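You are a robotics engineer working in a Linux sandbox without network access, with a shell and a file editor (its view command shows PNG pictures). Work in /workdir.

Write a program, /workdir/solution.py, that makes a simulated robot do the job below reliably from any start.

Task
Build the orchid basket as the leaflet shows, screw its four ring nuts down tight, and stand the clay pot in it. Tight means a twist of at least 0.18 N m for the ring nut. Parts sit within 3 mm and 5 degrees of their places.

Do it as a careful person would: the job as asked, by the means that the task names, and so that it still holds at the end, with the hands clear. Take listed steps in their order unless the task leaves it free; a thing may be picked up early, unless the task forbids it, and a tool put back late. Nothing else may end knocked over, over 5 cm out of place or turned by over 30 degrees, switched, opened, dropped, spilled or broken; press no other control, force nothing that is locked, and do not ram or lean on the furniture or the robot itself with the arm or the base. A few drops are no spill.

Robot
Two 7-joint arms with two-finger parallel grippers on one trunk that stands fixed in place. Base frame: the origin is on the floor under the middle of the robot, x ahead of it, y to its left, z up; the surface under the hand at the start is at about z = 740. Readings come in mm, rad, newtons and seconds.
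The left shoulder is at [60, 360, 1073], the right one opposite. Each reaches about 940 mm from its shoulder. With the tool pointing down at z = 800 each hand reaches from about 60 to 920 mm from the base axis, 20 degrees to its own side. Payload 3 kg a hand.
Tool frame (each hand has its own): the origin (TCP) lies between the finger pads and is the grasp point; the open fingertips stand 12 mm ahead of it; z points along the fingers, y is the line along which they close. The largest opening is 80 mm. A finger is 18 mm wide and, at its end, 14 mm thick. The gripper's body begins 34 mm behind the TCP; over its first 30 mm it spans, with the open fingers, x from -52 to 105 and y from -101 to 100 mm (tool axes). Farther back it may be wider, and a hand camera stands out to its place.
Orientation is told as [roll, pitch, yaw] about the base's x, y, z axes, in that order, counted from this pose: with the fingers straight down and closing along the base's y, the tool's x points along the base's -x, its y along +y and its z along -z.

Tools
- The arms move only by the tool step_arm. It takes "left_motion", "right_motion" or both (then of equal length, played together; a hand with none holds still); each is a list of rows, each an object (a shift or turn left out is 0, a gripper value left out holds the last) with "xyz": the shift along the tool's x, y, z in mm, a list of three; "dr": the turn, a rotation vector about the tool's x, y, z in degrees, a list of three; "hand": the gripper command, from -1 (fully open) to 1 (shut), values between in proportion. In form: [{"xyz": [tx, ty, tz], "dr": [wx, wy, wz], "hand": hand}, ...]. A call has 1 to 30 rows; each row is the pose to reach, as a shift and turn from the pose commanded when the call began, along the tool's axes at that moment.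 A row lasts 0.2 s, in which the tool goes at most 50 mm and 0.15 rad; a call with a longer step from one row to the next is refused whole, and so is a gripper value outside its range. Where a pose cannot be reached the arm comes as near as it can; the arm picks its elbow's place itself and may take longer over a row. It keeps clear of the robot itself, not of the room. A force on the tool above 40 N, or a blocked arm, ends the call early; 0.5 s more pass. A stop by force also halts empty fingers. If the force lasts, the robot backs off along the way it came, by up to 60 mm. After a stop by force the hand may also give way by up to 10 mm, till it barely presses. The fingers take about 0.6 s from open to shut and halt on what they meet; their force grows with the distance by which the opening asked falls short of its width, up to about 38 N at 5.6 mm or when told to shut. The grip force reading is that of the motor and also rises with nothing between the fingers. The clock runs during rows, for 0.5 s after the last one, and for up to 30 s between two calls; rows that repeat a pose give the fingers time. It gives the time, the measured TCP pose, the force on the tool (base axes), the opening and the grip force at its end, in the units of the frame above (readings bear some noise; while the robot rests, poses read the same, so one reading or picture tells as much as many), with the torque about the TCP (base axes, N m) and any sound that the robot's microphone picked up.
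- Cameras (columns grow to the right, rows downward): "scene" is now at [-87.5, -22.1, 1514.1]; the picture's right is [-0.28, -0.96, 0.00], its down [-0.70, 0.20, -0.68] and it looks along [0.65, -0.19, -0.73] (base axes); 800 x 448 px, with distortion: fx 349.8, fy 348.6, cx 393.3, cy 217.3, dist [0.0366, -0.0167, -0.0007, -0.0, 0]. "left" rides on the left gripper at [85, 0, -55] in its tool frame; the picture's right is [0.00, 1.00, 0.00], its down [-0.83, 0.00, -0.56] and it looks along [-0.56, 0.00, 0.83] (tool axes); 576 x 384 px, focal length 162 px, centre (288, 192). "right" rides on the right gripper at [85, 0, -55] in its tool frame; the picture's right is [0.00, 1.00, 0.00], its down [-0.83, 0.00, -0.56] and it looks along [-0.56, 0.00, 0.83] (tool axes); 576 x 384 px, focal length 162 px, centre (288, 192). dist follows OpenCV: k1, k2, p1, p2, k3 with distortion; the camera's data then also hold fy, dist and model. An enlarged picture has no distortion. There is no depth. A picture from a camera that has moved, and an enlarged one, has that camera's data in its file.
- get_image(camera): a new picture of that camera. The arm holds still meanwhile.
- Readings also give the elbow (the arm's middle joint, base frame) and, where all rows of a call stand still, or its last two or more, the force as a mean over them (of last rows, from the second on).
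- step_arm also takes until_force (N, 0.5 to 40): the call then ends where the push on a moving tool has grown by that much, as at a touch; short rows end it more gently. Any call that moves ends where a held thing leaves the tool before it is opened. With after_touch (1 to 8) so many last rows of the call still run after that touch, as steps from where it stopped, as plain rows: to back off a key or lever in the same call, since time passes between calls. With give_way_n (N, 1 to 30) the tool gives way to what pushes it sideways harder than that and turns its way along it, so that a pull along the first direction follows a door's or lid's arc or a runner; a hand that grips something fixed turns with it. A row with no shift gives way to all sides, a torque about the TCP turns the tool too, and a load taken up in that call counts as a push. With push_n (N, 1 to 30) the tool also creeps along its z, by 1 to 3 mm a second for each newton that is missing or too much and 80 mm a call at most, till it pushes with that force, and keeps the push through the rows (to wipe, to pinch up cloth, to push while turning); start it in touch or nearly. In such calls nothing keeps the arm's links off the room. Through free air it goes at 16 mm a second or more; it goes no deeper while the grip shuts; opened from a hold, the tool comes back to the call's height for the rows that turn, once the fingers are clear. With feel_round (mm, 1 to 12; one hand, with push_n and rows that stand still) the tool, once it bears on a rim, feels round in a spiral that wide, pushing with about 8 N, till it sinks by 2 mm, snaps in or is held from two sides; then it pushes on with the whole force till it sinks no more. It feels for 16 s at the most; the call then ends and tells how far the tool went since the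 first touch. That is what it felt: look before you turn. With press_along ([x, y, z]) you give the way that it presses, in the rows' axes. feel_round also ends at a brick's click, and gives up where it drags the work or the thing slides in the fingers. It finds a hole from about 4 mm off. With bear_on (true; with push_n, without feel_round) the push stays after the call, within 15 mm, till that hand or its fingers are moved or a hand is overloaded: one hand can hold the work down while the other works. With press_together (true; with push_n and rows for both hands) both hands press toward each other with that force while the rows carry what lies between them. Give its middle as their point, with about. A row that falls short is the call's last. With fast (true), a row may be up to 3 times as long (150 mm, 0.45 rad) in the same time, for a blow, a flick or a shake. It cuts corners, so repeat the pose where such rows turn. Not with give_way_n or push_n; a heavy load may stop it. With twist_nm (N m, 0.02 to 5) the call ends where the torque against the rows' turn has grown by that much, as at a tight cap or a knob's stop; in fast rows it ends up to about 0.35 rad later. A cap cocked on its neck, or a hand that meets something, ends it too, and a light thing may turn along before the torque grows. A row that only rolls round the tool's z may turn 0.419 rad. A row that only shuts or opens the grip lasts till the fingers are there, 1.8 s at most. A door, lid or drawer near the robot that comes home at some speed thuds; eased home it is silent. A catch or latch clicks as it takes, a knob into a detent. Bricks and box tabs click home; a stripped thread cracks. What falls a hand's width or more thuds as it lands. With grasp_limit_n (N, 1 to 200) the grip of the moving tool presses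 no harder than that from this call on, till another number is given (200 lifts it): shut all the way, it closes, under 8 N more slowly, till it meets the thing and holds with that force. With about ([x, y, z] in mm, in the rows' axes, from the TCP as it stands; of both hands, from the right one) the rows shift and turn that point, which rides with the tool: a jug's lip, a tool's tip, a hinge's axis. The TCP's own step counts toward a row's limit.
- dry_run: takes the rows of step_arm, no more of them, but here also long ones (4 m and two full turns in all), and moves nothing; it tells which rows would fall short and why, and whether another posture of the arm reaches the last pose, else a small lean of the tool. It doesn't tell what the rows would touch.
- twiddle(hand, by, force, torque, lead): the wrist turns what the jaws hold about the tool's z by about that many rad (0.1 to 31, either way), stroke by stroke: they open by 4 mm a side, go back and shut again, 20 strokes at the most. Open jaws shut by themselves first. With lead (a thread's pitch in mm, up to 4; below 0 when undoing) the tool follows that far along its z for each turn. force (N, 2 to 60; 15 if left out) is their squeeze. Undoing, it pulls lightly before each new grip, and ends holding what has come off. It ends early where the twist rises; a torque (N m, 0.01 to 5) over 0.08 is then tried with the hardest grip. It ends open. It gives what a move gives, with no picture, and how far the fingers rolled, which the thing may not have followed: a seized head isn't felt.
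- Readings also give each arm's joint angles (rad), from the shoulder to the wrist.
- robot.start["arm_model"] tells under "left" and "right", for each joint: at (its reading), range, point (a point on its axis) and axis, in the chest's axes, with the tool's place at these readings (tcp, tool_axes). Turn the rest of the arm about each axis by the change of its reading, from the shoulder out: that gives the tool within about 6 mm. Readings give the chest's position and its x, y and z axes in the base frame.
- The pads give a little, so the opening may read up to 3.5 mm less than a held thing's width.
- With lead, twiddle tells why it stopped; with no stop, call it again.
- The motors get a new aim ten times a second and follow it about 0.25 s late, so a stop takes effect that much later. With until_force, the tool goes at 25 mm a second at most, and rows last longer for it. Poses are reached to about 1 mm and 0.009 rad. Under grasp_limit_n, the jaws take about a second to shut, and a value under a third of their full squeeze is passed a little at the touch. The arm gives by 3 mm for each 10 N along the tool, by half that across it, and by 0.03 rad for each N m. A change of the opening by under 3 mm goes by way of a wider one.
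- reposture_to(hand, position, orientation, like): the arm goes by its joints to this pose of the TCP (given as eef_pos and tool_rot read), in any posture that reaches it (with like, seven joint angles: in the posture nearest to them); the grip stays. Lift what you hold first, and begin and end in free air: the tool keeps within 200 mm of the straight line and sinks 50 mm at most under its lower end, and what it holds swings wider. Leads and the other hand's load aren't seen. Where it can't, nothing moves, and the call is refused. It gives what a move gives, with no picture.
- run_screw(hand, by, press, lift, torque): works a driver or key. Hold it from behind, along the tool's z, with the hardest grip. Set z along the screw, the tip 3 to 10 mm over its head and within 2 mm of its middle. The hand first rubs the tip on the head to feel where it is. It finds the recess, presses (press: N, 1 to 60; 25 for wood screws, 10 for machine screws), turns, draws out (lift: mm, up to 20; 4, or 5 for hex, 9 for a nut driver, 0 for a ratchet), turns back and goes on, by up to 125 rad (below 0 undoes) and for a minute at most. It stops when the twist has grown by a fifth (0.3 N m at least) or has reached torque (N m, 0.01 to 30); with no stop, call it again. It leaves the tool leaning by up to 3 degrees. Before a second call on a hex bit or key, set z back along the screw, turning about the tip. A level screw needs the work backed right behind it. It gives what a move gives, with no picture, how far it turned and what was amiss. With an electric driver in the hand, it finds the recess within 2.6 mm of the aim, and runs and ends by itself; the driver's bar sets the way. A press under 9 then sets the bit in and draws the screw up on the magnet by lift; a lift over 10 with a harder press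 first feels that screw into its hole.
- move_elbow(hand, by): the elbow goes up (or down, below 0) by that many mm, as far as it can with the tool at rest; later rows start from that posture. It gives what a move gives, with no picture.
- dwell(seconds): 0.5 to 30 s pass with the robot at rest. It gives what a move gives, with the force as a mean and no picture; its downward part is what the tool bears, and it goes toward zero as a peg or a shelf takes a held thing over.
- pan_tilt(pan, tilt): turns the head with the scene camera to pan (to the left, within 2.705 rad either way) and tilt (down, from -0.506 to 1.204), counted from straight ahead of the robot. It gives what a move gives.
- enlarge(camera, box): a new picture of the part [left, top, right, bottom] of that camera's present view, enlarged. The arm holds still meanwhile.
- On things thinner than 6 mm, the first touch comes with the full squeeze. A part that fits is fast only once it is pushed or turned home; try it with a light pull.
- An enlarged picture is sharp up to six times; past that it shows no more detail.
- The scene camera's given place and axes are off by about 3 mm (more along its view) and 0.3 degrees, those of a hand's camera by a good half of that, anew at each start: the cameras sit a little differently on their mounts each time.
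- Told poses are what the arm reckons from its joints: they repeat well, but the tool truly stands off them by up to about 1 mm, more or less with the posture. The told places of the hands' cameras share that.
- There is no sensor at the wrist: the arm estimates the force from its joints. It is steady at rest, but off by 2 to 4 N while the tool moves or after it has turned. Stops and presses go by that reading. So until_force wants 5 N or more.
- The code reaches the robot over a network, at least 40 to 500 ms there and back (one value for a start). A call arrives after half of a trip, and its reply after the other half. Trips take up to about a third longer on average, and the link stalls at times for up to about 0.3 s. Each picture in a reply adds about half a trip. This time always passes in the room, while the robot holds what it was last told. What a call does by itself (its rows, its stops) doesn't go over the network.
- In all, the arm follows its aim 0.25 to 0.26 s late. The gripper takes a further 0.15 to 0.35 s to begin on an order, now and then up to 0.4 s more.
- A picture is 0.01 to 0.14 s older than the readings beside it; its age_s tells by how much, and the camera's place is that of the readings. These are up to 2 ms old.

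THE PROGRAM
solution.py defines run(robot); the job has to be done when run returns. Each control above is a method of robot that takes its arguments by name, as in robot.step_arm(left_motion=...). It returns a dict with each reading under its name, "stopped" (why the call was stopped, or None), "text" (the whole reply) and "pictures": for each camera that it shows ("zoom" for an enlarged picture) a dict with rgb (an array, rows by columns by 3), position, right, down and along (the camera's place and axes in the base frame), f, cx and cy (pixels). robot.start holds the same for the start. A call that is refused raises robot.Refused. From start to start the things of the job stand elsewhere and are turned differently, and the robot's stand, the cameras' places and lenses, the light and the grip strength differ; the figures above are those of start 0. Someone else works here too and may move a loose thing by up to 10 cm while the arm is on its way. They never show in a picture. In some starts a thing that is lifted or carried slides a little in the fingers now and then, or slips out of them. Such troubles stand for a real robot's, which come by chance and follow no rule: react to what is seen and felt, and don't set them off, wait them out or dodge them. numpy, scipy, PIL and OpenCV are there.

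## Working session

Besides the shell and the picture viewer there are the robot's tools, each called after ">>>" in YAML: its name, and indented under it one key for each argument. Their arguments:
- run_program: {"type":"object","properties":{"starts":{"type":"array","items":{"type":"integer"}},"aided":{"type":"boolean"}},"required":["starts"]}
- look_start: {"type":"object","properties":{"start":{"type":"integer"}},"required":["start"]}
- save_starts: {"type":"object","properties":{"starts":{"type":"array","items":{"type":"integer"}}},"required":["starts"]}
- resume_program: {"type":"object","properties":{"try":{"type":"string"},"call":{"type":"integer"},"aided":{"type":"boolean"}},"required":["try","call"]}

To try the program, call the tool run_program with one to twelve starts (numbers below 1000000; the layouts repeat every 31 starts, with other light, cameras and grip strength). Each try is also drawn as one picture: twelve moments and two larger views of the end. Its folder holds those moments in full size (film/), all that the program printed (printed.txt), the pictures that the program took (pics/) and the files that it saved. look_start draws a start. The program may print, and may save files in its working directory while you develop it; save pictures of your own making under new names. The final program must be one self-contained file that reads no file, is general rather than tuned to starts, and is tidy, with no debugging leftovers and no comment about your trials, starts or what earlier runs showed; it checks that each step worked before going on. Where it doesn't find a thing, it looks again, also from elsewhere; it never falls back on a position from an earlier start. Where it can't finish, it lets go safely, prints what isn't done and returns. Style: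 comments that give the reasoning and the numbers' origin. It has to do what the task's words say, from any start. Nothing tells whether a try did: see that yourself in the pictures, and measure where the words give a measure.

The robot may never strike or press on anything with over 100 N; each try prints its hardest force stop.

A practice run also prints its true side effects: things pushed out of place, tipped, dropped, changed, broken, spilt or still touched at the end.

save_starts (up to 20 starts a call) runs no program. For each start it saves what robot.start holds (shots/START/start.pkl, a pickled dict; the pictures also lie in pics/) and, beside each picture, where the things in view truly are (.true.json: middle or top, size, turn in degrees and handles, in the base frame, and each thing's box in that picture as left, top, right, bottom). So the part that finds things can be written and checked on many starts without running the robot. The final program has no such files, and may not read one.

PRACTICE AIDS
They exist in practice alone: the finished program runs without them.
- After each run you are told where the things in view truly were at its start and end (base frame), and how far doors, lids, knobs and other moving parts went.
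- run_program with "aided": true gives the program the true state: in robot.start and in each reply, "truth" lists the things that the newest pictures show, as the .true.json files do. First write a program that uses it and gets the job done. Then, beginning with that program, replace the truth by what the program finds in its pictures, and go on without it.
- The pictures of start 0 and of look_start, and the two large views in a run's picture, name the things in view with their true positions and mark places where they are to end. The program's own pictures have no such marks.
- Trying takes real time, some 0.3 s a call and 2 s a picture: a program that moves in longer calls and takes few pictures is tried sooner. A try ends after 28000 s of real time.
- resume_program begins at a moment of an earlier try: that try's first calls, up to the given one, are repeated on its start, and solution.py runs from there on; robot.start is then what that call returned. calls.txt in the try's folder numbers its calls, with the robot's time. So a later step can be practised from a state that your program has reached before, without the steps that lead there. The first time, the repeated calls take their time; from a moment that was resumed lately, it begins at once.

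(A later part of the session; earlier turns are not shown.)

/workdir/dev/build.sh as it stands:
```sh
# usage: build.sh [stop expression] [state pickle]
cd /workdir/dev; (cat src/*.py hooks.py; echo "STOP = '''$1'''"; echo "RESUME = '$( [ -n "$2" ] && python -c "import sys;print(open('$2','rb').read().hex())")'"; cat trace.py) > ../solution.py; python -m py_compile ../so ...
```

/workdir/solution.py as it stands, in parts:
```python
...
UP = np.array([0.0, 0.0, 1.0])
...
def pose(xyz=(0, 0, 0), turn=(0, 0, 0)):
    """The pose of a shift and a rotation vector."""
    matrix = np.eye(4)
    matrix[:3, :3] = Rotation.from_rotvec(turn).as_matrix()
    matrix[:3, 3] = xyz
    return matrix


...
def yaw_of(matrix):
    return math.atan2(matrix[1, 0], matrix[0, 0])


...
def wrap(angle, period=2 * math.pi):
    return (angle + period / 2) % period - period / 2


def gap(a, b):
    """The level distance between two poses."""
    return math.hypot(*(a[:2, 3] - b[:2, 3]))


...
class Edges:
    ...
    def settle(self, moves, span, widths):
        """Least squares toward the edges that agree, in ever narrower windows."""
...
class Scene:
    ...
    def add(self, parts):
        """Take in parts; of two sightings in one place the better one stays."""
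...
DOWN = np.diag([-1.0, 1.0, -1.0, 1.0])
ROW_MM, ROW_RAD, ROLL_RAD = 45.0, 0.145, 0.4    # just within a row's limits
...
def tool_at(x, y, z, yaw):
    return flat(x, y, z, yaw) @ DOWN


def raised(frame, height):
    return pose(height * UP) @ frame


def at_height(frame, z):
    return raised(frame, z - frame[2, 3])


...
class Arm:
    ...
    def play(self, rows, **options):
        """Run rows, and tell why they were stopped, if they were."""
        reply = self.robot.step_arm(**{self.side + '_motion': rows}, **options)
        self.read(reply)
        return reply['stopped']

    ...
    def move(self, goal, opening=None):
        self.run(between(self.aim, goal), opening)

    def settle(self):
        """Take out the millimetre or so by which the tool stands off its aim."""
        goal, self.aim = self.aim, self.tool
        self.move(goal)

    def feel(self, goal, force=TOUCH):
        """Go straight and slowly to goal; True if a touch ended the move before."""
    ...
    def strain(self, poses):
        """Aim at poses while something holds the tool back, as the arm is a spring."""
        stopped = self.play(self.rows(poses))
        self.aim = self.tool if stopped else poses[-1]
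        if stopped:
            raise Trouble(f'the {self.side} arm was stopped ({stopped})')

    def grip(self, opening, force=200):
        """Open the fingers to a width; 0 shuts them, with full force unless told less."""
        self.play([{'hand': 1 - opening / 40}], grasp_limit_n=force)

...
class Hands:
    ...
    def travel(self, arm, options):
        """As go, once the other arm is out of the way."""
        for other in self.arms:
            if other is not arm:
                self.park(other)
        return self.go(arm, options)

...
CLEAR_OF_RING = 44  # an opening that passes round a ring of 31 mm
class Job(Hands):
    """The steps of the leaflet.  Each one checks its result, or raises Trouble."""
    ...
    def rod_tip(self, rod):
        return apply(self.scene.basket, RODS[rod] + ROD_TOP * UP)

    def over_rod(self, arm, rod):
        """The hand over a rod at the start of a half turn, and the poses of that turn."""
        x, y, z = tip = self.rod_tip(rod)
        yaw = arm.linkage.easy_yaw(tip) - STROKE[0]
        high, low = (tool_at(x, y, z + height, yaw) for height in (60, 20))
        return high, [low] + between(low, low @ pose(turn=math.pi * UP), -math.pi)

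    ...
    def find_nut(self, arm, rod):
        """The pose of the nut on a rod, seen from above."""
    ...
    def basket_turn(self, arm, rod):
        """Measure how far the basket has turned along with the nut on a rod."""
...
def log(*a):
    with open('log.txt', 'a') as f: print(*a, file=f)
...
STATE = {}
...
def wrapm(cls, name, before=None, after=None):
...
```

```bash
cd /workdir; cat dev/src/40_plan.py
```

```text
# ---------------------------------------------------------------- planning
HOVER = TABLE + 150     # the TCP's height for looking and travelling, over rods and pot
SWINGS = (0, 0.3, -0.3, 0.6, -0.6)      # of the elbow, about the line to the wrist
# Where an arm waits while the other works: by its own shoulder, high over the table.
PARKED = {'left': tool_at(380, 450, 1050, 0), 'right': tool_at(380, -370, 1100, 0)}
HEAD = (pose((-60, 0, 1450)), (130, 110, 170))      # the robot's own, round its camera


class Move:
    """A part, the arm and grasp to take it with, and where to set it down, if at all."""

    def __init__(self, arm, part, grasp, spot=None):
        self.arm, self.part, self.grasp, self.spot = arm, part, grasp, spot
        self.cost, self.joints = grasp.cost, None

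    def tool(self):
        return self.part.frame @ self.grasp.tool

    def hand(self):
        """Boxes round the hand and its arm, at the part."""
        return placed(self.part.frame, self.grasp.solids) + self.arm.linkage.solids(self.joints)

    def solids(self):
        """The room that it takes to get the part off its place."""
        if self.grasp.opening:
            return self.hand()
        pull = (self.spot - self.part.frame)[:3, 3]
        return swept(self.hand(), pull) + swept(grown(self.part.solids(), 3), pull)[1:]


def swept(solids, shift):
    count = math.ceil(np.linalg.norm(shift) / 20)
    return [solid for step in np.linspace(0 * shift, shift, count + 1)
            for solid in placed(pose(step), solids)]


def work_room(basket):
    """The room that the hands need at the basket: the fingers reach 22 mm beyond its
    sides, and the grippers' bodies, from 68 mm over the table on, 100 mm."""
    return [(basket @ pose(48 * UP), (102, 102, 48)), (basket @ pose(168 * UP), (180, 180, 100))]


def ways(linkage, start, goal):
    """Paths from start to goal: the straight one, then ones that run ever higher up,
    or that draw back to open space and turn the hand there."""
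    def line(a, b):     # the way round that keeps the last joint within its range
        return between(a, b, linkage.roll(a) - linkage.roll(b)
                       + linkage.bearing(b[:3, 3]) - linkage.bearing(a[:3, 3]))
    yield line(start, goal)
    via = (500, math.copysign(180, linkage.shoulder[1]))
    for rise in (0, 50, 110):
        z = max(start[2, 3], goal[2, 3]) + rise
        turns = [tool_at(*via, z, linkage.easy_yaw(via) - linkage.roll(end)) for end in (start, goal)]
        for stops in ([at_height(start, z), at_height(goal, z)], turns,
                      [at_height(start, z), *turns, at_height(goal, z)]):
            stops = [start, *stops, goal]
            yield [at for a, b in zip(stops, stops[1:]) for at in line(a, b)]


class Planner:
    """Works out grasps, free places and paths from what is known of the scene."""

    def __init__(self, scene, arms):
        self.scene, self.arms = scene, arms
        self.target = None  # where the basket is to go, while that is being cleared
        # Till the wall has been seen, it is taken to be just clear of the right shoulder.
        self.assumed_wall = min(arm.linkage.shoulder[1] for arm in arms) - 145
        self.waiting = {arm: placed(PARKED[other.side], hand_solids(80))
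                        + other.linkage.solids(other.linkage.upright(PARKED[other.side]))
                        for arm, other in (arms, arms[::-1])}

    def site(self):
        return self.scene.basket if self.target is None else self.target

    def room(self):
        """What must not be touched, grown by the error of its survey."""
        wall = self.assumed_wall if self.scene.wall is None else self.scene.wall
        return grown(self.scene.leaflets + self.scene.strangers, 3) \
            + [(pose((500, wall - 200, 1200)), (1500, 200, 1000))]

    def fixtures(self, part=None):
        """The room and the basket, unless that is the part to be moved."""
        moving = part is not None and part.kind == 'floor'
        return self.room() + ([] if moving else self.scene.basket_solids())

    def obstacles(self, part=None):
        return self.fixtures(part) + [solid for other in self.scene.parts if other is not part
                                      for solid in other.solids()]

    def reaches(self, arm, tool, others):
        return self.posture(arm, tool, others) is not None

    def posture(self, arm, tool, others):
        """One in which the arm can come down to a pose, clear of others and the other arm."""
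        if not (arm.linkage.spans(tool) and arm.linkage.spans(at_height(tool, HOVER))):
            return None
        others = others + grown(self.waiting[arm], 30) + [HEAD]
        for swing in SWINGS:
            low = arm.linkage.upright(tool, swing)
            rise = low is not None and arm.linkage.follow(low, between(tool, at_height(tool, HOVER)))
            if rise and clearance(arm.linkage.solids(low) + arm.linkage.solids(rise[-1]), others) > 5:
                return low
        return None

    def moves(self, part, use, arms, others):
        """The grasps of one use that are clear of others and in reach, the best first."""
        grasps = [grasp for grasp in grasps_for(part.kind)[use]
                  if any(arm.linkage.spans(part.frame @ grasp.tool) for arm in arms)]
        gaps = clearances([grasp.solids for grasp in grasps], placed(inverse(part.frame), others))
        moves = []
        for (grasp, room), arm in itertools.product(zip(grasps, gaps), arms):
            if room > 0.5:
                move = Move(arm, part, grasp)
                stretch = gap(move.tool(), pose(arm.linkage.shoulder))
                move.cost += abs(stretch - 550) / 60 - 0.7 * min(room, 10)
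                moves.append(move)
        for move in sorted(moves, key=lambda move: move.cost):
            move.joints = self.posture(move.arm, move.tool(), others)
            if move.joints is not None:
                yield move

    def first_move(self, part, uses, arms, others):
        return next((move for use in uses for move in self.moves(part, use, arms, others)), None)

    def can_take(self, part, spot, use, arms):
        """Whether a part could be taken from a spot, with the basket built beside it."""
        others = grown(self.obstacles(part) + [basket_solid(self.site())], (5, 5, 0))
        return self.first_move(Part(part.kind, spot), [use], arms, others) is not None

    def free_spot(self, move, arms, keep_clear=()):
        """A pose near by where the move's part can be set down, with room for the
        fingers all round, and from where one of arms can take it directly."""
        part, others = move.part, self.obstacles(move.part)
        spots = [flat(x, y, TABLE + RESTING[part.kind], yaw_of(part.frame) + turn)
                 for x in np.arange(self.scene.front + 50, 800, 25) for y in range(-450, 300, 25)
                 for turn in np.arange(-3, 5) * math.pi / 4]
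        spots = [spot for spot in spots if move.arm.linkage.spans(spot @ move.grasp.hold)]
        # The pot is tall enough to hinder the hand at parts well away from it.
        extra = 50 if part.kind == 'pot' else 0
        bounds = others + work_room(self.site()) + list(keep_clear) \
            + [(pose((self.scene.front - 500, 0, TABLE)), (500, 1000, 100))]
        gaps = clearances([grown(Part(part.kind, spot).solids(), (extra, extra, 0)) for spot in spots],
                          bounds) + extra
        ranked = [(gap(spot, part.frame) + 25 * abs(wrap(yaw_of(spot) - yaw_of(part.frame)))
                   - 8 * min(room, 40 + extra), spot) for spot, room in zip(spots, gaps) if room > 22]
        hand = hand_solids(move.grasp.opening)
        for _, spot in sorted(ranked, key=lambda entry: entry[0])[:400]:
            tool = spot @ move.grasp.hold
            if clearance(placed(tool, hand), others) > 1 and self.reaches(move.arm, tool, others) \
                    and self.can_take(part, spot, 'direct', arms):
                return spot
        return None

    def shift(self, part, arms, keep_clear=(), depth=2):
        """The next move toward having a part where one of arms can take it directly:
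        to carry it to a free spot, to draw it out, or to shift what is in its way."""
        others = self.obstacles(part)
        carries = [move for arm in self.arms
                   for move in itertools.islice(self.moves(part, 'other', [arm], others), 2)]
        for move in sorted(carries, key=lambda move: move.cost):
            move.spot = self.free_spot(move, arms, keep_clear)
            if move.spot is not None:
                return move
        move = None if carries else next(self.drags(part, arms, others), None)
        if move or not depth:
            return move
        wishes = list(itertools.islice(self.moves(part, 'other', self.arms, self.fixtures()), 8)) \
            or list(itertools.islice(self.drags(part, arms, self.fixtures()), 4))
        for wish in sorted(wishes, key=lambda wish: len(self.in_way(wish.solids(), part))):
            for other in self.in_way(wish.solids(), part):
                move = self.shift(other, self.arms, [*keep_clear, *wish.solids()], depth - 1)
                if move:
                    return move
        return None

    def drags(self, part, arms, others):
        """Ways to draw a slat to where it can be taken, if possible directly."""
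        presses = list(itertools.islice(self.moves(part, 'press', self.arms, others), 40))
        pulls = [length * np.array([-math.cos(angle), math.sin(angle), 0])
                 for length in (40, 70, 100, 130, 170) for angle in (0, 0.4, -0.4, 0.8, -0.8, 1.3, -1.3)]
        pulls = [pull for pull in pulls
                 if presses and clearance(swept(grown(part.solids(), 3), pull)[1:], others) > 0]
        for (use, takers), pull in itertools.product((('direct', arms), ('other', self.arms)), pulls):
            spot = pose(pull) @ part.frame
            if not self.first_move(Part(part.kind, spot), [use], takers, grown(others, (5, 5, 0))):
                continue
            for press in presses:
                move = copy.copy(press)
                move.spot = spot
                if move.grasp.across * (pull @ part.frame[:3, 1]) <= 0 \
                        and clearance(move.solids(), others) > 0 \
                        and self.reaches(move.arm, spot @ move.grasp.tool, others):
                    yield move
                    break

    def in_way(self, solids, part=None):
        return [other for other in self.scene.parts
                if other is not part and clearance(other.solids(), solids) <= 0.5]

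    def next_move(self, kind, arms):
        """How to go on with getting a part of this kind into the hand of one of arms.
        Parts near the basket go first, which makes room there."""
        parts = sorted(self.scene.loose(kind), key=lambda part: gap(part.frame, self.scene.basket))
        moves = itertools.chain(
            (self.first_move(part, ['direct'], arms, self.obstacles(part)) for part in parts),
            (self.shift(part, arms, depth=depth) for depth in (0, 2) for part in parts))
        return next(filter(None, moves), None)

    def workplace(self, basket):
        """Whether the basket stands well on the table there, with room for the hands,
        and with its rods, 93 mm out, in easy reach of both arms."""
        return all(460 < gap(basket, pose(arm.linkage.shoulder)) < 690 for arm in self.arms) \
            and basket[0, 3] > self.scene.front + 130 and abs(basket[1, 3]) < 150 \
            and clearance(work_room(basket), self.room()) > 5

    def basket_spot(self):
        """The workplace for the basket at which the fewest parts are in its way or could
        no longer be taken, and those parts."""
        spots = [flat(x, y, TABLE, yaw_of(self.scene.basket))
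                 for x in range(400, 660, 15) for y in range(-135, 150, 15)]
        spots = [spot for spot in spots if self.workplace(spot)]
        if not spots:
            raise Trouble('there is no place for the basket that both arms reach')
        towers = grown([basket_solid(spot, STACK_TOP + NUT_HEIGHT) for spot in spots], 8)
        blocked, costs = [], np.array([gap(spot, pose((520, 0, 0))) / 300 for spot in spots])
        for part in self.scene.parts:
            for use, cost in (('direct', 1), ('other', 3), ('press', 3)):
                moves = list(itertools.islice(self.moves(part, use, self.arms, self.room()), 6))
                if moves:
                    break
            shut_in = [separations(move.hand(), towers).min(0) < 0 for move in moves]
            under = clearances([work_room(spot) for spot in spots], part.solids()) < 0
            blocked.append(under | (np.all(shut_in, 0) & bool(moves)))
            costs += cost * blocked[-1]
        best = costs.argmin()
        return spots[best], [part for part, flags in zip(self.scene.parts, blocked) if flags[best]]

    def route(self, arm, goal, then=()):
        """A clear path to goal, from which the arm can go on through the poses then.
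        It comes in legs, each with the posture to take first, or None to keep the one."""
        others = self.obstacles(arm.part) + [solid for other in self.arms if other is not arm
                                             for solid in other.solids()]
        hand = hand_solids(arm.opening if arm.part else 80) + arm.load()
        linkage = arm.linkage
        if not linkage.spans(goal):
            return None

        def hand_room(poses):
            return clearances([placed(at, hand) for at in poses], others).min()

        def arm_room(postures):
            return clearance([solid for joints in postures for solid in linkage.solids(joints)],
                             others + [HEAD])
        # Where an end of the path is itself tight, the rest may be as tight.
        hand_least = min(12, hand_room([arm.aim, goal])) - 1.5
        arm_least = min(0, arm_room([arm.joints]) - 3)

        def postures_along(joints, poses):
            """Clear postures along poses: going on from joints, or else such that the
            elbow stands well at the end or at the beginning."""
            starts = ((linkage.upright(poses[end], swing), 1 + 2 * end)
                      for swing in SWINGS for end in (-1, 0))
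            for first, way in itertools.chain([(joints, 1)], starts):
                postures = first is not None and linkage.follow(first, poses[::way])
                if postures and abs(postures[::way][0][6] - joints[6]) < 1.5 \
                        and np.abs(np.array(postures)[:, 2]).max() < 1.3 and arm_room(postures) > arm_least:
                    return postures[::way]
            return None
        for path in ways(linkage, arm.aim, goal):
            if hand_room(path) < hand_least:
                continue
            # A long turn of the hand swings the elbow, which is then set right under way.
            route, joints, at = [], arm.joints, arm.aim
            for first in range(0, len(path), 8):
                leg = path[first:first + 8]
                rest = list(then) if first + 8 >= len(path) else []
                postures = postures_along(joints, [at] + leg + rest)
                if postures is None:
                    break
                if np.abs(postures[0] - joints).max() > 0.05:
                    route.append((postures[0], leg))
                else:
                    posture, before = route.pop() if route else (None, [])
                    route.append((posture, before + leg))
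                joints, at = postures[len(leg)], leg[-1]
            else:
                return route
        return None
```

```bash
cd /workdir; cat > dev/e10.py <<'EOF'

def _tr(r):
    T = r.get('truth') or []
    b = [t for t in T if t['name'].startswith('basket')]
    p = np.array(r[_S['side'] + '_eef_pos'])
    n = sorted([t for t in T if 'nut' in t['name']], key=lambda t: np.linalg.norm(np.array(t['centre']) - p))
    return (b[0]['yaw'] if b else None), (n[0]['yaw'] if n else None), (n[0]['centre'][2] if n else None)
_S = {}
def tighten(self):
    k = len(self.tight)
    weak, steps, bear = [(4, 2, 0), (2.5, 2, 9), (4, 4, 0), (6, 4, 9)][k]
    rod = next(rod for rod in self.scene.nuts if rod not in self.tight)
    arm = min(self.arms, key=lambda arm: gap(arm.aim, pose(self.rod_tip(rod))))
    _S['side'] = s = arm.side
    def rep(tag):
        r = STATE['spy'].last
        log(STATE['spy'].n, tag, r['clock'], 'yaw', round(math.degrees(r[s + '_tool_rot'][2]), 1), 'z', r[s + '_eef_pos'][2], 'o', r[s + '_opening'], 'gf', r[s + '_grasp_force'], 'Tz', r[s + '_ft_torque'][2], 'Fz', r[s + '_ft_force'][2], _tr(r), (r['stopped'] or '')[:40])
    high, stroke = self.over_rod(arm, rod)
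    self.travel(arm, [(high, stroke)])
    nut = self.find_nut(arm, rod)
    log('pics', list(STATE['spy'].last.get('pictures', {})))
    x, y, _ = self.rod_tip(rod)
    ahead = (yaw_of(high @ DOWN) - yaw_of(nut) + 0.3) % math.pi - 0.3
    yaw, angle = yaw_of(high @ DOWN) - ahead, math.pi - ahead
    arm.move(tool_at(x, y, high[2, 3], yaw), CLEAR_OF_RING)
    arm.settle()
    arm.feel(tool_at(x, y, 867, yaw))
    arm.grip(5.5); rep('grip')
    def turn(angle, **kw):
        count = math.ceil(abs(angle) / ROLL_RAD)
        poses = [arm.aim @ pose(turn=UP * angle * k / count) for k in range(1, count + 1)]
        st = arm.play(arm.rows(poses), **kw); arm.aim = arm.tool if st else poses[-1]
    done = False
    for n in range(16):
        for i in range(steps):
            turn(angle / steps, grasp_limit_n=weak)
            if n in (0, 1) or n > 8 or arm.opening > 7: rep(f'turn {n} {i}')
            if arm.opening > 8: done = True; break
        if done: break
        angle = math.pi
        back = [arm.aim @ pose(turn=-UP * math.pi * k / 8) for k in range(1, 9)]
        rows = arm.rows([arm.aim] + back + back[-1:]); rows[0]['hand'] = 1 - 44 / 40; rows[-1]['hand'] = 1 - 5.5 / 40
        arm.play(rows, grasp_limit_n=200); arm.aim = back[-1]
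        if n < 2: rep('back')
    lag = min(math.atan((arm.opening - 6) / 18), 0.75) if arm.opening < 23.5 else math.asin(min(1, (arm.opening - 6) / 25))
    turn(-lag); rep(f'unlag {lag:.2f}')
    arm.grip(5); rep('grip')
    if bear:
        arm.feel(at_height(arm.aim, 858)); rep('feel')
        arm.strain([raised(arm.aim, -z) for z in (2, 4, 6, 7)]); rep('bear')
    b0 = _tr(STATE['spy'].last)[0]
    for i in range(24):
        turn(0.07); rep(i)
        b = _tr(STATE['spy'].last)[0]
        if b is not None and b0 is not None and abs(wrap(b - b0, 360)) > 7: break
    arm.grip(CLEAR_OF_RING); rep('open')
    arm.move(at_height(arm.aim, high[2, 3]), 80)
    self.basket_turn(arm, rod)
    self.tight.add(rod)
Job.tighten = tighten
wrapm(Job, 'tighten', bef)
EOF
sh dev/build.sh "n>600" ../runs/023_start1/st281.pkl; cat dev/e10.py >> solution.py; python -m py_compile solution.py
```

```text
(no output)
```

>>> resume_program:
  try: "023_start1"
  call: 281
  aided: true

```text
start 1: the program ran to its end; ended at 909 s after 276 calls; force stops 0; side effects: none; picture: runs/028_start1/film.png
truly, at the start (base frame, mm): basket floor middle [768.0, -137.0, 792.0], turned 157.0 degrees; dark slat middle [465.0, 129.0, 748.0], turned -73.0 degrees; dark slat middle [588.0, 115.0, 748.0], turned -64.0 degrees; pale slat middle [607.0, -351.0, 748.0], turned -158.0 degrees; pale slat middle [660.0, 5.0, 748.0], turned 6.0 degrees; dark slat middle [680.0, 196.0, 748.0], turned 97.0 degrees; dark slat middle [755.0, 119.0, 748.0], turned -83.0 degrees; pale slat middle [726.0, -345.0, 748.0], turned -90.0 degrees; pale slat middle [772.0, -370.0, 748.0], turned -88.0 degrees; dark slat middle [838.0, 63.0, 748.0], turned -81.0 degrees; dark slat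 middle [884.0, 228.0, 748.0], turned -33.0 degrees; clay pot middle [871.0, -421.0, 785.0], turned 119.0 degrees; ring nut middle [575.0, -193.0, 761.0], turned -39.0 degrees; ring nut middle [548.0, -108.0, 761.0], turned 44.0 degrees; ring nut middle [453.0, -256.0, 761.0], turned 79.0 degrees; ring nut middle [509.0, 12.0, 761.0], turned -57.0 degrees
truly, at the end (base frame, mm): basket floor middle [483.0, 66.0, 792.0], turned 155.0 degrees; dark slat middle [543.0, 38.0, 764.0], turned -114.0 degrees; dark slat middle [423.0, 93.0, 764.0], turned -114.0 degrees; pale slat middle [456.0, 6.0, 780.0], turned -25.0 degrees; pale slat middle [510.0, 125.0, 780.0], turned -25.0 degrees; dark slat middle [423.0, 93.0, 796.0], turned 66.0 degrees; dark slat middle [543.0, 38.0, 796.0], turned -114.0 degrees; pale slat middle [510.0, 125.0, 812.0], turned -25.0 degrees; pale slat middle [455.0, 6.0, 812.0], turned 155.0 degrees; dark slat middle [423.0, 93.0, 828.0], turned -115.0 degrees; dark slat middle [543.0, 38.0, 828.0], turned -115.0 degrees; clay pot middle [484.0, 65.0, 809.0], turned 3.0 degrees; ring nut middle [396.0, 33.0, 862.0], turned -143.0 degrees; ring nut middle [516.0, -22.0, 862.0], turned -148.0 degrees; ring nut middle [450.0, 153.0, 860.0], turned -95.0 degrees; ring nut middle [570.0, 98.0, 861.0], turned -123.0 degrees
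pot off by 1.2102303330824555 0.7664567648359981
```

```bash
cd /workdir; cat runs/028_start1/log.txt | cut -c1-150 | awk '!/^[0-9]+ [0-9]+ [0-9.]+ yaw/ || ($2%4==0)' | head -130
```

```text
0 add_nut t=512.4 real 0
0 carry_out r nut [ 545.8 -107.8   38.6] o28 tilt 0 
3    look_round d[ -1.   0. -21.] dyaw 1.8 tilt 0 q 0.74
10    look_at_basket q 0.75 d[ -1.5  -0.3 -52. ] dyaw -0.1 tilt 0
11    find_held [ 1.1 -0.1 23.3 -0.  -0.  -0.7] q 0.76 d[  1.6   0.4 -17.8] dyaw 1.0 tilt 0
17 tighten t=543.2 real 69
19    look_at_basket q 0.70 d[ -0.5  -0.6 -52. ] dyaw -0.2 tilt 0
20    find_nut q 0.70 z 844.6 d[  1.5   0.4 -17.4] dyaw -0.1 tilt 0
pics []
24 grip 555.7 yaw -178.0 z 867.3 o 6.2 gf 0.1 Tz 0.05 Fz 0.9 (157.0, 2.0, 862.0) 
25 turn 0 0 557.6 yaw 91.6 z 866.8 o 20.2 gf 0.2 Tz 0.08 Fz 1.9 (157.0, -88.0, 862.0) 
26 unlag 0.67 559.1 yaw 130.4 z 867.2 o 6.0 gf 1.5 Tz 0.17 Fz 0.0 (157.0, -49.0, 862.0) 
27 grip 561.5 yaw 130.0 z 867.2 o 20.0 gf 0.1 Tz 0.2 Fz 0.4 (157.0, -50.0, 862.0) stopped in row 1 (right hand): the held 
28 0 562.3 yaw 126.0 z 867.2 o 5.8 gf 6.7 Tz 0.15 Fz 1.0 (157.0, -54.0, 862.0) 
32 4 565.4 yaw 110.0 z 867.1 o 5.8 gf 6.4 Tz -0.07 Fz 1.7 (157.0, -70.0, 862.0) 
36 8 568.5 yaw 94.0 z 867.1 o 5.8 gf 6.7 Tz 0.24 Fz 1.0 (157.0, -86.0, 862.0) 
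40 12 571.6 yaw 77.9 z 867.0 o 5.8 gf 6.6 Tz 0.18 Fz 3.1 (157.0, -102.0, 862.0) 
44 16 574.7 yaw 61.9 z 867.0 o 5.8 gf 6.8 Tz 0.02 Fz 2.7 (157.0, -118.0, 862.0) 
48 20 577.8 yaw 45.9 z 867.0 o 5.8 gf 6.9 Tz 0.01 Fz 2.7 (157.0, -134.0, 862.0) 
52 open 581.2 yaw 33.7 z 867.0 o 43.8 gf 0.0 Tz -0.04 Fz 2.4 (157.0, -146.0, 862.0) 
54    basket_turn 0.005 q 0.78 n 1 d[ -1.1  -0.  -52. ] dyaw -0.4 tilt 0
54 add_nut t=582.5 real 170
54 carry_out l nut [ 404.4 -150.   -12.1] o24 tilt 0 
57    look_round d[ -0.5  -0.4 -21. ] dyaw -0.1 tilt 0 q 0.68
64    look_at_basket q 0.76 d[ -0.3   0.1 -52. ] dyaw -0.3 tilt 0
65    find_held [ 2.1  0.7 23.8  0.  -0.  -0.2] q 0.78 d[ -1.8  -0.6 -18.1] dyaw 0.4 tilt 1
71 tighten t=614.4 real 226
73    look_at_basket q 0.78 d[ -0.3  -0.6 -52. ] dyaw -0.3 tilt 0
74    find_nut q 0.78 z 844.6 d[ -1.5  -0.6 -17.4] dyaw 0.4 tilt 0
pics []
78 grip 626.8 yaw 28.4 z 866.8 o 6.0 gf 0.2 Tz -0.03 Fz 0.2 (157.0, -152.0, 862.0) 
79 turn 0 0 628.2 yaw -61.8 z 867.5 o 6.5 gf 1.8 Tz 0.13 Fz 1.8 (157.0, 120.0, 862.0) 
80 turn 0 1 629.4 yaw -97.0 z 866.9 o 6.0 gf 2.2 Tz 0.31 Fz 1.1 (157.0, 83.0, 862.0) stopped in row 3 (left hand): the held t
81 back 634.3 yaw 83.0 z 867.0 o 6.0 gf 0.1 Tz -0.27 Fz 0.0 (157.0, 83.0, 862.0) 
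82 turn 1 0 636.2 yaw -7.1 z 867.1 o 6.0 gf 2.2 Tz 0.08 Fz 0.6 (157.0, -7.0, 862.0) 
83 turn 1 1 637.5 yaw -97.4 z 867.5 o 6.0 gf 2.0 Tz 0.09 Fz 1.0 (157.0, -97.0, 862.0) 
84 back 642.0 yaw 83.3 z 867.3 o 5.8 gf 3.9 Tz -0.11 Fz 0.5 (157.0, -97.0, 862.0) 
89 turn 3 1 651.6 yaw -65.1 z 867.5 o 20.5 gf 0.0 Tz 0.02 Fz 1.1 (156.0, -76.0, 861.0) stopped in row 4 (left hand): the held t
90 unlag 0.68 653.5 yaw -26.0 z 867.4 o 5.8 gf 4.9 Tz 0.02 Fz 1.0 (156.0, -26.0, 861.0) 
91 grip 654.3 yaw -26.1 z 867.4 o 5.8 gf 5.1 Tz 0.02 Fz 1.2 (156.0, -26.0, 861.0) 
92 feel 655.6 yaw -26.1 z 864.0 o 5.8 gf 4.6 Tz 0.07 Fz -0.5 (156.0, -26.0, 861.0) stopped in row 1 (left hand): the force 
93 bear 656.9 yaw -26.1 z 863.8 o 5.8 gf 5.2 Tz 0.05 Fz 13.9 (156.0, -26.0, 861.0) 
94 0 657.9 yaw -30.3 z 863.7 o 5.8 gf 5.2 Tz 0.18 Fz 14.5 (156.0, -30.0, 861.0) 
98 4 661.3 yaw -46.0 z 863.6 o 6.0 gf 5.2 Tz 0.14 Fz 16.1 (156.0, -46.0, 861.0) 
102 8 664.4 yaw -62.4 z 863.6 o 6.0 gf 4.8 Tz 0.09 Fz 14.1 (156.0, -62.0, 861.0) 
106 12 667.5 yaw -78.1 z 863.5 o 6.0 gf 5.1 Tz 0.19 Fz 15.5 (156.0, -78.0, 861.0) 
110 16 670.6 yaw -94.5 z 863.5 o 6.0 gf 5.1 Tz 0.16 Fz 16.4 (156.0, -94.0, 861.0) 
114 20 673.9 yaw -110.1 z 863.3 o 6.0 gf 5.2 Tz 0.34 Fz 15.9 (156.0, -110.0, 861.0) 
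118 open 678.2 yaw -122.3 z 863.5 o 44.0 gf 0.0 Tz 0.18 Fz -0.5 (156.0, -122.0, 861.0) 
120    basket_turn 0.007 q 0.74 n 1 d[ -0.4  -0.9 -52. ] dyaw 0.3 tilt 0
120 add_nut t=679.1 real 368
120 carry_out r nut [ 573.9 -193.1  -37.5] o24 tilt 0 
127    look_round d[ -0.7   0.1 -21. ] dyaw 0.1 tilt 0 q 0.72
134    look_at_basket q 0.72 d[ -1.3  -0.6 -52. ] dyaw 0.2 tilt 0
135    find_held [ 2.6 -0.4 24.   0.  -0.   0.5] q 0.73 d[  1.4   1.1 -17.5] dyaw -0.7 tilt 0
141 tighten t=718.0 real 434
143    look_at_basket q 0.68 d[ -1.3  -0.8 -52. ] dyaw -0.0 tilt 0
144    find_nut q 0.68 z 843.6 d[ -0.    0.3 -18.4] dyaw -1.2 tilt 0
pics []
148 grip 730.7 yaw -167.2 z 867.0 o 6.2 gf 0.1 Tz 0.16 Fz 0.2 (156.0, 13.0, 862.0) 
149 turn 0 0 732.3 yaw 148.0 z 866.8 o 6.0 gf 0.7 Tz 0.05 Fz 0.8 (156.0, -32.0, 862.0) 
150 turn 0 1 733.8 yaw 103.6 z 866.8 o 16.5 gf 0.2 Tz 0.01 Fz 0.5 (157.0, -77.0, 862.0) 
151 unlag 0.53 734.7 yaw 134.2 z 866.8 o 6.0 gf 1.5 Tz -0.04 Fz -0.6 (157.0, -46.0, 862.0) 
152 grip 735.5 yaw 133.7 z 866.7 o 5.0 gf 37.5 Tz -0.02 Fz -1.7 (157.0, -46.0, 862.0) 
153 0 736.3 yaw 130.0 z 866.7 o 5.0 gf 37.7 Tz 0.08 Fz -0.1 (157.0, -50.0, 862.0) 
157 4 739.4 yaw 113.7 z 866.7 o 5.0 gf 38.4 Tz -0.06 Fz 1.2 (157.0, -66.0, 862.0) 
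161 8 742.5 yaw 97.7 z 866.7 o 5.0 gf 38.3 Tz -0.11 Fz 1.0 (156.0, -82.0, 862.0) 
165 12 745.6 yaw 81.9 z 866.6 o 5.0 gf 37.5 Tz -0.01 Fz 1.6 (156.0, -98.0, 862.0) 
169 16 749.4 yaw 65.8 z 866.7 o 5.0 gf 37.3 Tz -0.07 Fz 0.4 (156.0, -114.0, 862.0) 
173 20 752.5 yaw 49.4 z 866.7 o 5.0 gf 37.2 Tz -0.05 Fz 1.9 (156.0, -130.0, 862.0) 
177 open 756.7 yaw 37.5 z 866.6 o 44.0 gf 0.0 Tz 0.03 Fz 2.3 (156.0, -142.0, 862.0) 
179    basket_turn -0.003 q 0.69 n 1 d[ -1.5  -0.7 -52. ] dyaw 0.1 tilt 0
179 add_nut t=758.0 real 521
179 carry_out r nut [ 452.8 -255.7   77.6] o24 tilt 0 
182    look_round d[ -0.3   0.7 -21. ] dyaw -1.2 tilt 0 q 0.84
192    look_at_basket q 0.74 d[ -1.7  -0.2 -52. ] dyaw 0.2 tilt 0
193    find_held [ 4.1 -0.5 22.9  0.  -0.   0.9] q 0.71 d[  2.4   1.1 -17. ] dyaw -0.8 tilt 0
199 tighten t=789.2 real 577
201    look_at_basket q 0.73 d[ -1.2  -0.1 -52. ] dyaw -0.5 tilt 0
202    find_nut q 0.73 z 843.3 d[  0.2   0.1 -18.7] dyaw -1.4 tilt 0
pics []
206 grip 801.5 yaw -163.6 z 866.4 o 6.0 gf 1.7 Tz 0.09 Fz 0.1 (156.0, 16.0, 862.0) 
207 turn 0 0 802.5 yaw 151.4 z 866.4 o 6.0 gf 1.8 Tz 0.12 Fz 0.0 (156.0, -28.0, 862.0) 
208 turn 0 1 803.5 yaw 106.6 z 866.5 o 6.0 gf 1.8 Tz 0.14 Fz -0.4 (156.0, -73.0, 862.0) 
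209 turn 0 2 804.5 yaw 62.2 z 866.4 o 6.0 gf 1.8 Tz 0.13 Fz 1.6 (156.0, -117.0, 862.0) 
210 turn 0 3 805.4 yaw 17.3 z 866.4 o 6.0 gf 1.5 Tz 0.01 Fz 4.2 (156.0, -163.0, 862.0) 
211 back 809.5 yaw -162.2 z 866.3 o 6.0 gf 0.3 Tz 0.17 Fz -0.8 (156.0, -162.0, 862.0) 
212 turn 1 0 811.1 yaw 152.8 z 866.6 o 6.0 gf 2.8 Tz 0.07 Fz -0.2 (156.0, 153.0, 862.0) 
213 turn 1 1 812.1 yaw 107.3 z 866.4 o 6.0 gf 2.7 Tz 0.05 Fz 0.5 (156.0, 108.0, 862.0) 
214 turn 1 2 813.1 yaw 62.5 z 866.3 o 6.0 gf 2.1 Tz 0.22 Fz 2.7 (156.0, 63.0, 862.0) 
215 turn 1 3 814.1 yaw 17.4 z 866.3 o 6.0 gf 2.6 Tz 0.11 Fz 2.3 (156.0, 18.0, 861.0) 
216 back 817.9 yaw -162.2 z 866.5 o 6.0 gf 0.3 Tz 0.01 Fz 0.9 (156.0, 18.0, 861.0) 
227 turn 4 0 842.1 yaw 152.8 z 866.7 o 15.5 gf 3.9 Tz 0.03 Fz 0.8 (156.0, -27.0, 860.0) 
228 unlag 0.49 844.2 yaw -179.2 z 866.9 o 5.5 gf 11.8 Tz 0.13 Fz 0.2 (156.0, 1.0, 860.0) 
229 grip 845.5 yaw -179.2 z 866.9 o 5.8 gf 5.0 Tz 0.12 Fz 0.3 (156.0, 1.0, 860.0) 
230 feel 846.7 yaw -179.2 z 863.6 o 5.8 gf 4.7 Tz 0.05 Fz -1.1 (156.0, 1.0, 860.0) stopped in row 1 (right hand): the force
231 bear 848.1 yaw -179.2 z 863.4 o 5.8 gf 5.1 Tz 0.06 Fz 10.7 (156.0, 1.0, 860.0) 
232 0 848.8 yaw 176.9 z 863.3 o 6.0 gf 4.7 Tz -0.01 Fz 10.5 (156.0, -3.0, 860.0) 
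236 4 852.0 yaw 160.9 z 863.3 o 6.0 gf 4.9 Tz -0.02 Fz 10.9 (156.0, -19.0, 860.0) 
240 8 855.2 yaw 144.9 z 863.2 o 6.0 gf 4.6 Tz 0.1 Fz 12.5 (156.0, -35.0, 860.0) 
244 12 858.3 yaw 128.5 z 863.2 o 6.0 gf 5.4 Tz 0.08 Fz 11.3 (156.0, -51.0, 860.0) 
248 16 861.4 yaw 112.5 z 863.2 o 6.0 gf 5.2 Tz 0.01 Fz 9.8 (156.0, -67.0, 860.0) 
252 20 864.5 yaw 96.8 z 863.1 o 6.0 gf 5.2 Tz 0.09 Fz 12.5 (155.0, -83.0, 860.0) 
256 open 868.6 yaw 84.7 z 863.1 o 44.0 gf 0.0 Tz 0.15 Fz 0.0 (155.0, -95.0, 860.0) 
258    basket_turn 0.003 q 0.74 n 1 d[ -1.2  -0.8 -52. ] dyaw 0.3 tilt 0
258 add_pot t=870.1 real 746
258 carry_out r pot [ 868.4 -420.    -0. ] o24 tilt 0 
260    look_round d[ -1.1   0.2 -45. ] dyaw 61.0 tilt 0 q 0.80
268    look_at_basket q 0.65 d[ -1.2  -0.6 -52. ] dyaw 0.5 tilt 0
268    find_held [ -1.6  41.6  84.9   0.    3.1 -90. ] q 0.67 d[  0.1   2.7 -44.5] dyaw 64.2 tilt 3
273 centre_pot t=902.1 real 802
275    look_at_basket q 0.66 d[ -1.   -0.7 -52. ] dyaw 0.3 tilt 0
275 free_hands t=903.8 real 805
end real 810
```

```bash
cd /workdir; for d in runs/01[4589]* runs/02[01456]*; do echo "== $d $(wc -l < $d/log.txt 2>/dev/null) $(wc -l < $d/printed.txt)"; done; ls runs/02[456]*; cut -c1-175 runs/026_start1/log.txt 2>/dev/null | head -70
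```

```text
== runs/014_start30 41 0
== runs/015_start30 24 0
== runs/018_start0 12 0
== runs/019_start0 15 0
== runs/020_start30 16 24
== runs/021_start30 1 19
== runs/024_start1  0
== runs/025_start1  0
== runs/026_start1  0
runs/024_start1:
calls.txt
film
film.png
pics
printed.txt
solution.py
x.log

runs/025_start1:
calls.txt
film
film.png
pics
printed.txt
solution.py
x.log

runs/026_start1:
calls.txt
film
film.png
pics
printed.txt
solution.py
x.logbash: runs/024_start1/log.txt: No such file or directory
bash: runs/025_start1/log.txt: No such file or directory
bash: runs/026_start1/log.txt: No such file or directory
```

```bash
cd /workdir; for r in 024 025 026; do echo == $r; sed -n '/^def run/,$p' runs/${r}_start1/solution.py | tail -n 22 | cut -c1-190 | grep -v '^\s*$' | tail -16; wc -l runs/${r}_start1/x.log; done; cut -c1-170 runs/025_start1/x.log | head -60
```

```text
== 024
        S('still',[{}]*4)
        S('push',[{'xyz':[0,0,10]}]*5)
        hit=0; tot=0
        for k in range(12):
            r=S(f'r{k}',roll(15,step=15)+roll(15)[-1:]*4); tot+=15
            if k==0: t0=r['right_ft_torque'][2]
            if r['right_ft_torque'][2]-t0>0.42 or r['stopped']: hit=1; break
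        if hit:
            for k in range(4): S('back',roll(-4)*5)
            for k in range(5): S('fwd',roll(4)*5)
            S('back',roll(-16)*5)
        S('unpush',[{'xyz':[0,0,-9.5]}]*5)
        S('open',[{'hand':-0.1}]); S('still',[{}]*4)
        if hit: break
        S('ret',roll(-180)+[{'dr':[0,0,-180],'hand':1}])
    robot.get_image(camera='right')
54 runs/024_start1/x.log
== 025
    f=open('x.log','w')
    def S(tag,rows,**k):
        r=robot.step_arm(right_motion=rows,**k)
        print(tag,*np.round(r['right_eef_pos'],1),round(math.degrees(r['right_tool_rot'][2]),1),'o',r['right_opening'],'g',r['right_grasp_force'],'F',*r['right_ft_force'],'Tz',r['right_ft_to
        return r
    def roll(a): return [{'dr':[0,0,a]}]*4
    tot=0
    for lim,rise in ((14,1.0),(22,1.0),(200,0.7)):
        S('open',[{'hand':0.5}]); o=S(f'grip {lim}',[{'hand':1}],grasp_limit_n=lim)['right_opening']
        S('push',[{'xyz':[0,0,10]}]*4); n=0
        while tot<215:
            r=S('r',roll(7)); tot+=7; n+=1
            if r['right_opening']>o+rise or (lim>14 and n>=6): break
        for k in range(3): S('back',roll(-5)); tot-=5
        S('unpush',[{'xyz':[0,0,-10]}]*4)
        t=robot.get_image(camera='right')['truth']; print([(x['name'][0],x['centre'],x['yaw']) for x in t if 'basket' in x['name'] or x['centre'][2]>850],file=f)
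45 runs/025_start1/x.log
== 026
def run(robot):
    f=open('x.log','w')
    def S(rows,**k): return robot.step_arm(right_motion=rows,**k)
    def T():
        r=robot.dwell(seconds=1.0); return r['right_ft_torque'][2],r['right_opening'],r['right_grasp_force'],r['right_ft_force'][2],r['right_eef_pos'][2],round(math.degrees(r['right_tool_rot
    for lim in (12,18,18,22):
        S([{'hand':0.5}]); o=S([{'hand':1}],grasp_limit_n=lim)['right_opening']
        S([{'xyz':[0,0,13]}]); print(lim,'pushed',T(),file=f)
        for cyc in range(2):
            out=[]
            for k in range(4): S([{'dr':[0,0,5]}]); out.append(T()[:2])
            r=S([{'hand':1-(out[-1][1]+5)/40}],grasp_limit_n=lim); rel=T()
            S([{'dr':[0,0,-20]}]); S([{'hand':1}],grasp_limit_n=lim)
            print(out,'released',rel,'back',T(),file=f,flush=True)
        S([{'hand':0.5}]); S([{'xyz':[0,0,-13]}])
        t=robot.get_image(camera='right')['truth']; print([(x['name'][0],x['centre'],x['yaw']) for x in t if 'basket' in x['name'] or x['centre'][2]>850],file=f)
16 runs/026_start1/x.log
open 519.7 -22.5 863.7 -169.8 o 20.2 g 0.0 F 0.3 -0.7 -0.2 Tz 0.11 
grip 14 519.7 -22.5 863.7 -169.7 o 5.8 g 13.3 F 0.2 0.6 -0.8 Tz 0.06 
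push 520.7 -22.5 859.8 -169.7 o 5.8 g 13.6 F 0.8 -2.5 14.4 Tz 0.13 
r 520.8 -22.9 859.8 -176.7 o 5.8 g 13.8 F -1.1 -1.5 11.9 Tz 0.22 
r 520.9 -23.3 859.5 176.3 o 5.8 g 13.2 F -1.6 -4.7 15.1 Tz 0.3 
r 520.9 -23.7 859.5 169.2 o 5.8 g 13.6 F -0.8 -4.2 14.5 Tz 0.12 
r 520.9 -23.9 859.8 162.4 o 5.8 g 14.0 F -1.2 -4.4 14.6 Tz 0.16 
r 520.9 -24.1 859.7 155.5 o 5.8 g 14.1 F -1.5 -7.1 15.1 Tz 0.17 
r 520.9 -23.4 859.6 148.5 o 6.0 g 14.4 F -0.7 -4.7 13.4 Tz 0.38 
r 520.8 -23.7 859.6 141.9 o 6.2 g 15.6 F -1.2 -6.1 13.5 Tz 0.47 
r 520.5 -23.9 859.6 134.8 o 6.8 g 12.9 F -1.7 -4.8 14.0 Tz 0.48 
r 520.4 -23.7 859.7 127.8 o 8.2 g 13.2 F -2.1 -6.9 16.1 Tz 0.34 
back 520.4 -23.5 859.7 132.4 o 7.0 g 11.5 F -3.6 -5.7 15.1 Tz 0.34 
back 520.2 -23.2 859.7 137.4 o 5.8 g 12.2 F -3.6 -6.1 15.0 Tz 0.26 
back 520.4 -22.9 859.7 141.8 o 6.0 g 12.5 F -2.9 -2.2 12.6 Tz 0.03 
unpush 520.0 -22.3 863.3 141.9 o 5.8 g 12.1 F 0.8 0.3 -0.8 Tz 0.21 
[('b', [487.0, 67.0, 794.0], 155.0), ('r', [518.0, -20.0, 860.0], 140.0)]
open 520.1 -22.3 863.4 142.4 o 19.8 g 0.0 F 1.8 -1.9 0.6 Tz 0.28 
grip 22 519.9 -22.4 863.4 142.3 o 5.5 g 21.2 F 2.1 -1.4 -0.2 Tz 0.04 
push 520.2 -22.2 859.9 142.1 o 5.5 g 20.5 F -3.7 -3.9 14.4 Tz 0.19 
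r 520.3 -22.0 859.9 136.0 o 5.8 g 22.6 F 0.3 -1.6 13.5 Tz 0.54 
r 520.2 -21.8 859.8 128.9 o 6.2 g 24.1 F -1.0 -3.1 13.4 Tz 0.47 
r 520.8 -20.9 859.7 122.0 o 5.8 g 22.6 F 2.3 2.6 12.4 Tz 0.37 
r 521.0 -20.9 859.7 115.0 o 5.8 g 21.6 F 1.5 1.9 13.2 Tz 0.38 
r 521.3 -21.2 859.7 107.7 o 5.5 g 22.2 F 3.6 0.0 11.3 Tz 0.25 
r 521.3 -20.9 859.7 100.7 o 5.5 g 22.1 F 2.5 2.2 12.5 Tz 0.32 
back 521.0 -21.0 859.7 105.1 o 5.5 g 21.3 F -0.3 1.6 12.5 Tz -0.05 
back 521.0 -21.6 859.6 109.8 o 5.8 g 22.1 F -1.0 -1.9 13.8 Tz -0.11 
back 521.2 -21.6 859.6 114.6 o 5.8 g 22.2 F -0.1 1.0 12.2 Tz -0.08 
unpush 519.8 -22.6 862.9 115.0 o 5.5 g 21.0 F 1.5 1.5 -1.3 Tz 0.1 
[('b', [526.0, 71.0, 794.0], 131.0), ('r', [519.0, -21.0, 860.0], 114.0)]
open 520.1 -22.5 863.1 115.2 o 20.5 g 0.1 F 0.9 0.2 0.4 Tz 0.06 
grip 200 520.2 -22.6 863.1 115.0 o 5.2 g 41.0 F 1.6 -0.2 0.5 Tz -0.05 
push 520.3 -22.5 863.1 115.1 o 5.0 g 40.9 F -2.9 -5.0 22.1 Tz -0.01 
r 520.3 -22.4 863.0 109.2 o 5.2 g 41.1 F -3.3 -5.0 21.1 Tz 0.57 
r 520.3 -22.4 862.9 102.1 o 5.2 g 41.3 F -4.6 -3.6 22.3 Tz 0.59 
r 520.2 -22.2 862.8 95.7 o 5.5 g 40.9 F -1.8 -5.7 23.2 Tz 0.79 
r 521.9 -20.6 862.8 88.0 o 5.2 g 40.7 F 1.7 0.6 18.6 Tz 0.53 
r 522.4 -20.3 862.9 80.9 o 5.0 g 40.8 F 2.7 2.4 20.6 Tz 0.44 
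r 522.6 -20.5 862.9 73.5 o 5.0 g 41.2 F 4.6 1.7 18.1 Tz 0.37 
back 521.9 -20.7 862.9 77.9 o 5.0 g 40.8 F 2.8 2.8 17.3 Tz -0.13 
back 521.8 -21.1 862.6 82.8 o 5.2 g 41.1 F 1.0 -0.1 19.6 Tz 0.03 
back 521.6 -21.3 862.6 87.5 o 5.2 g 40.8 F 0.8 -1.1 19.1 Tz -0.27 
unpush 519.9 -22.6 862.8 88.0 o 5.0 g 41.3 F 0.6 -0.9 6.0 Tz -0.16 
[('b', [544.0, 69.0, 792.0], 121.0), ('r', [520.0, -21.0, 857.0], 88.0)]
```

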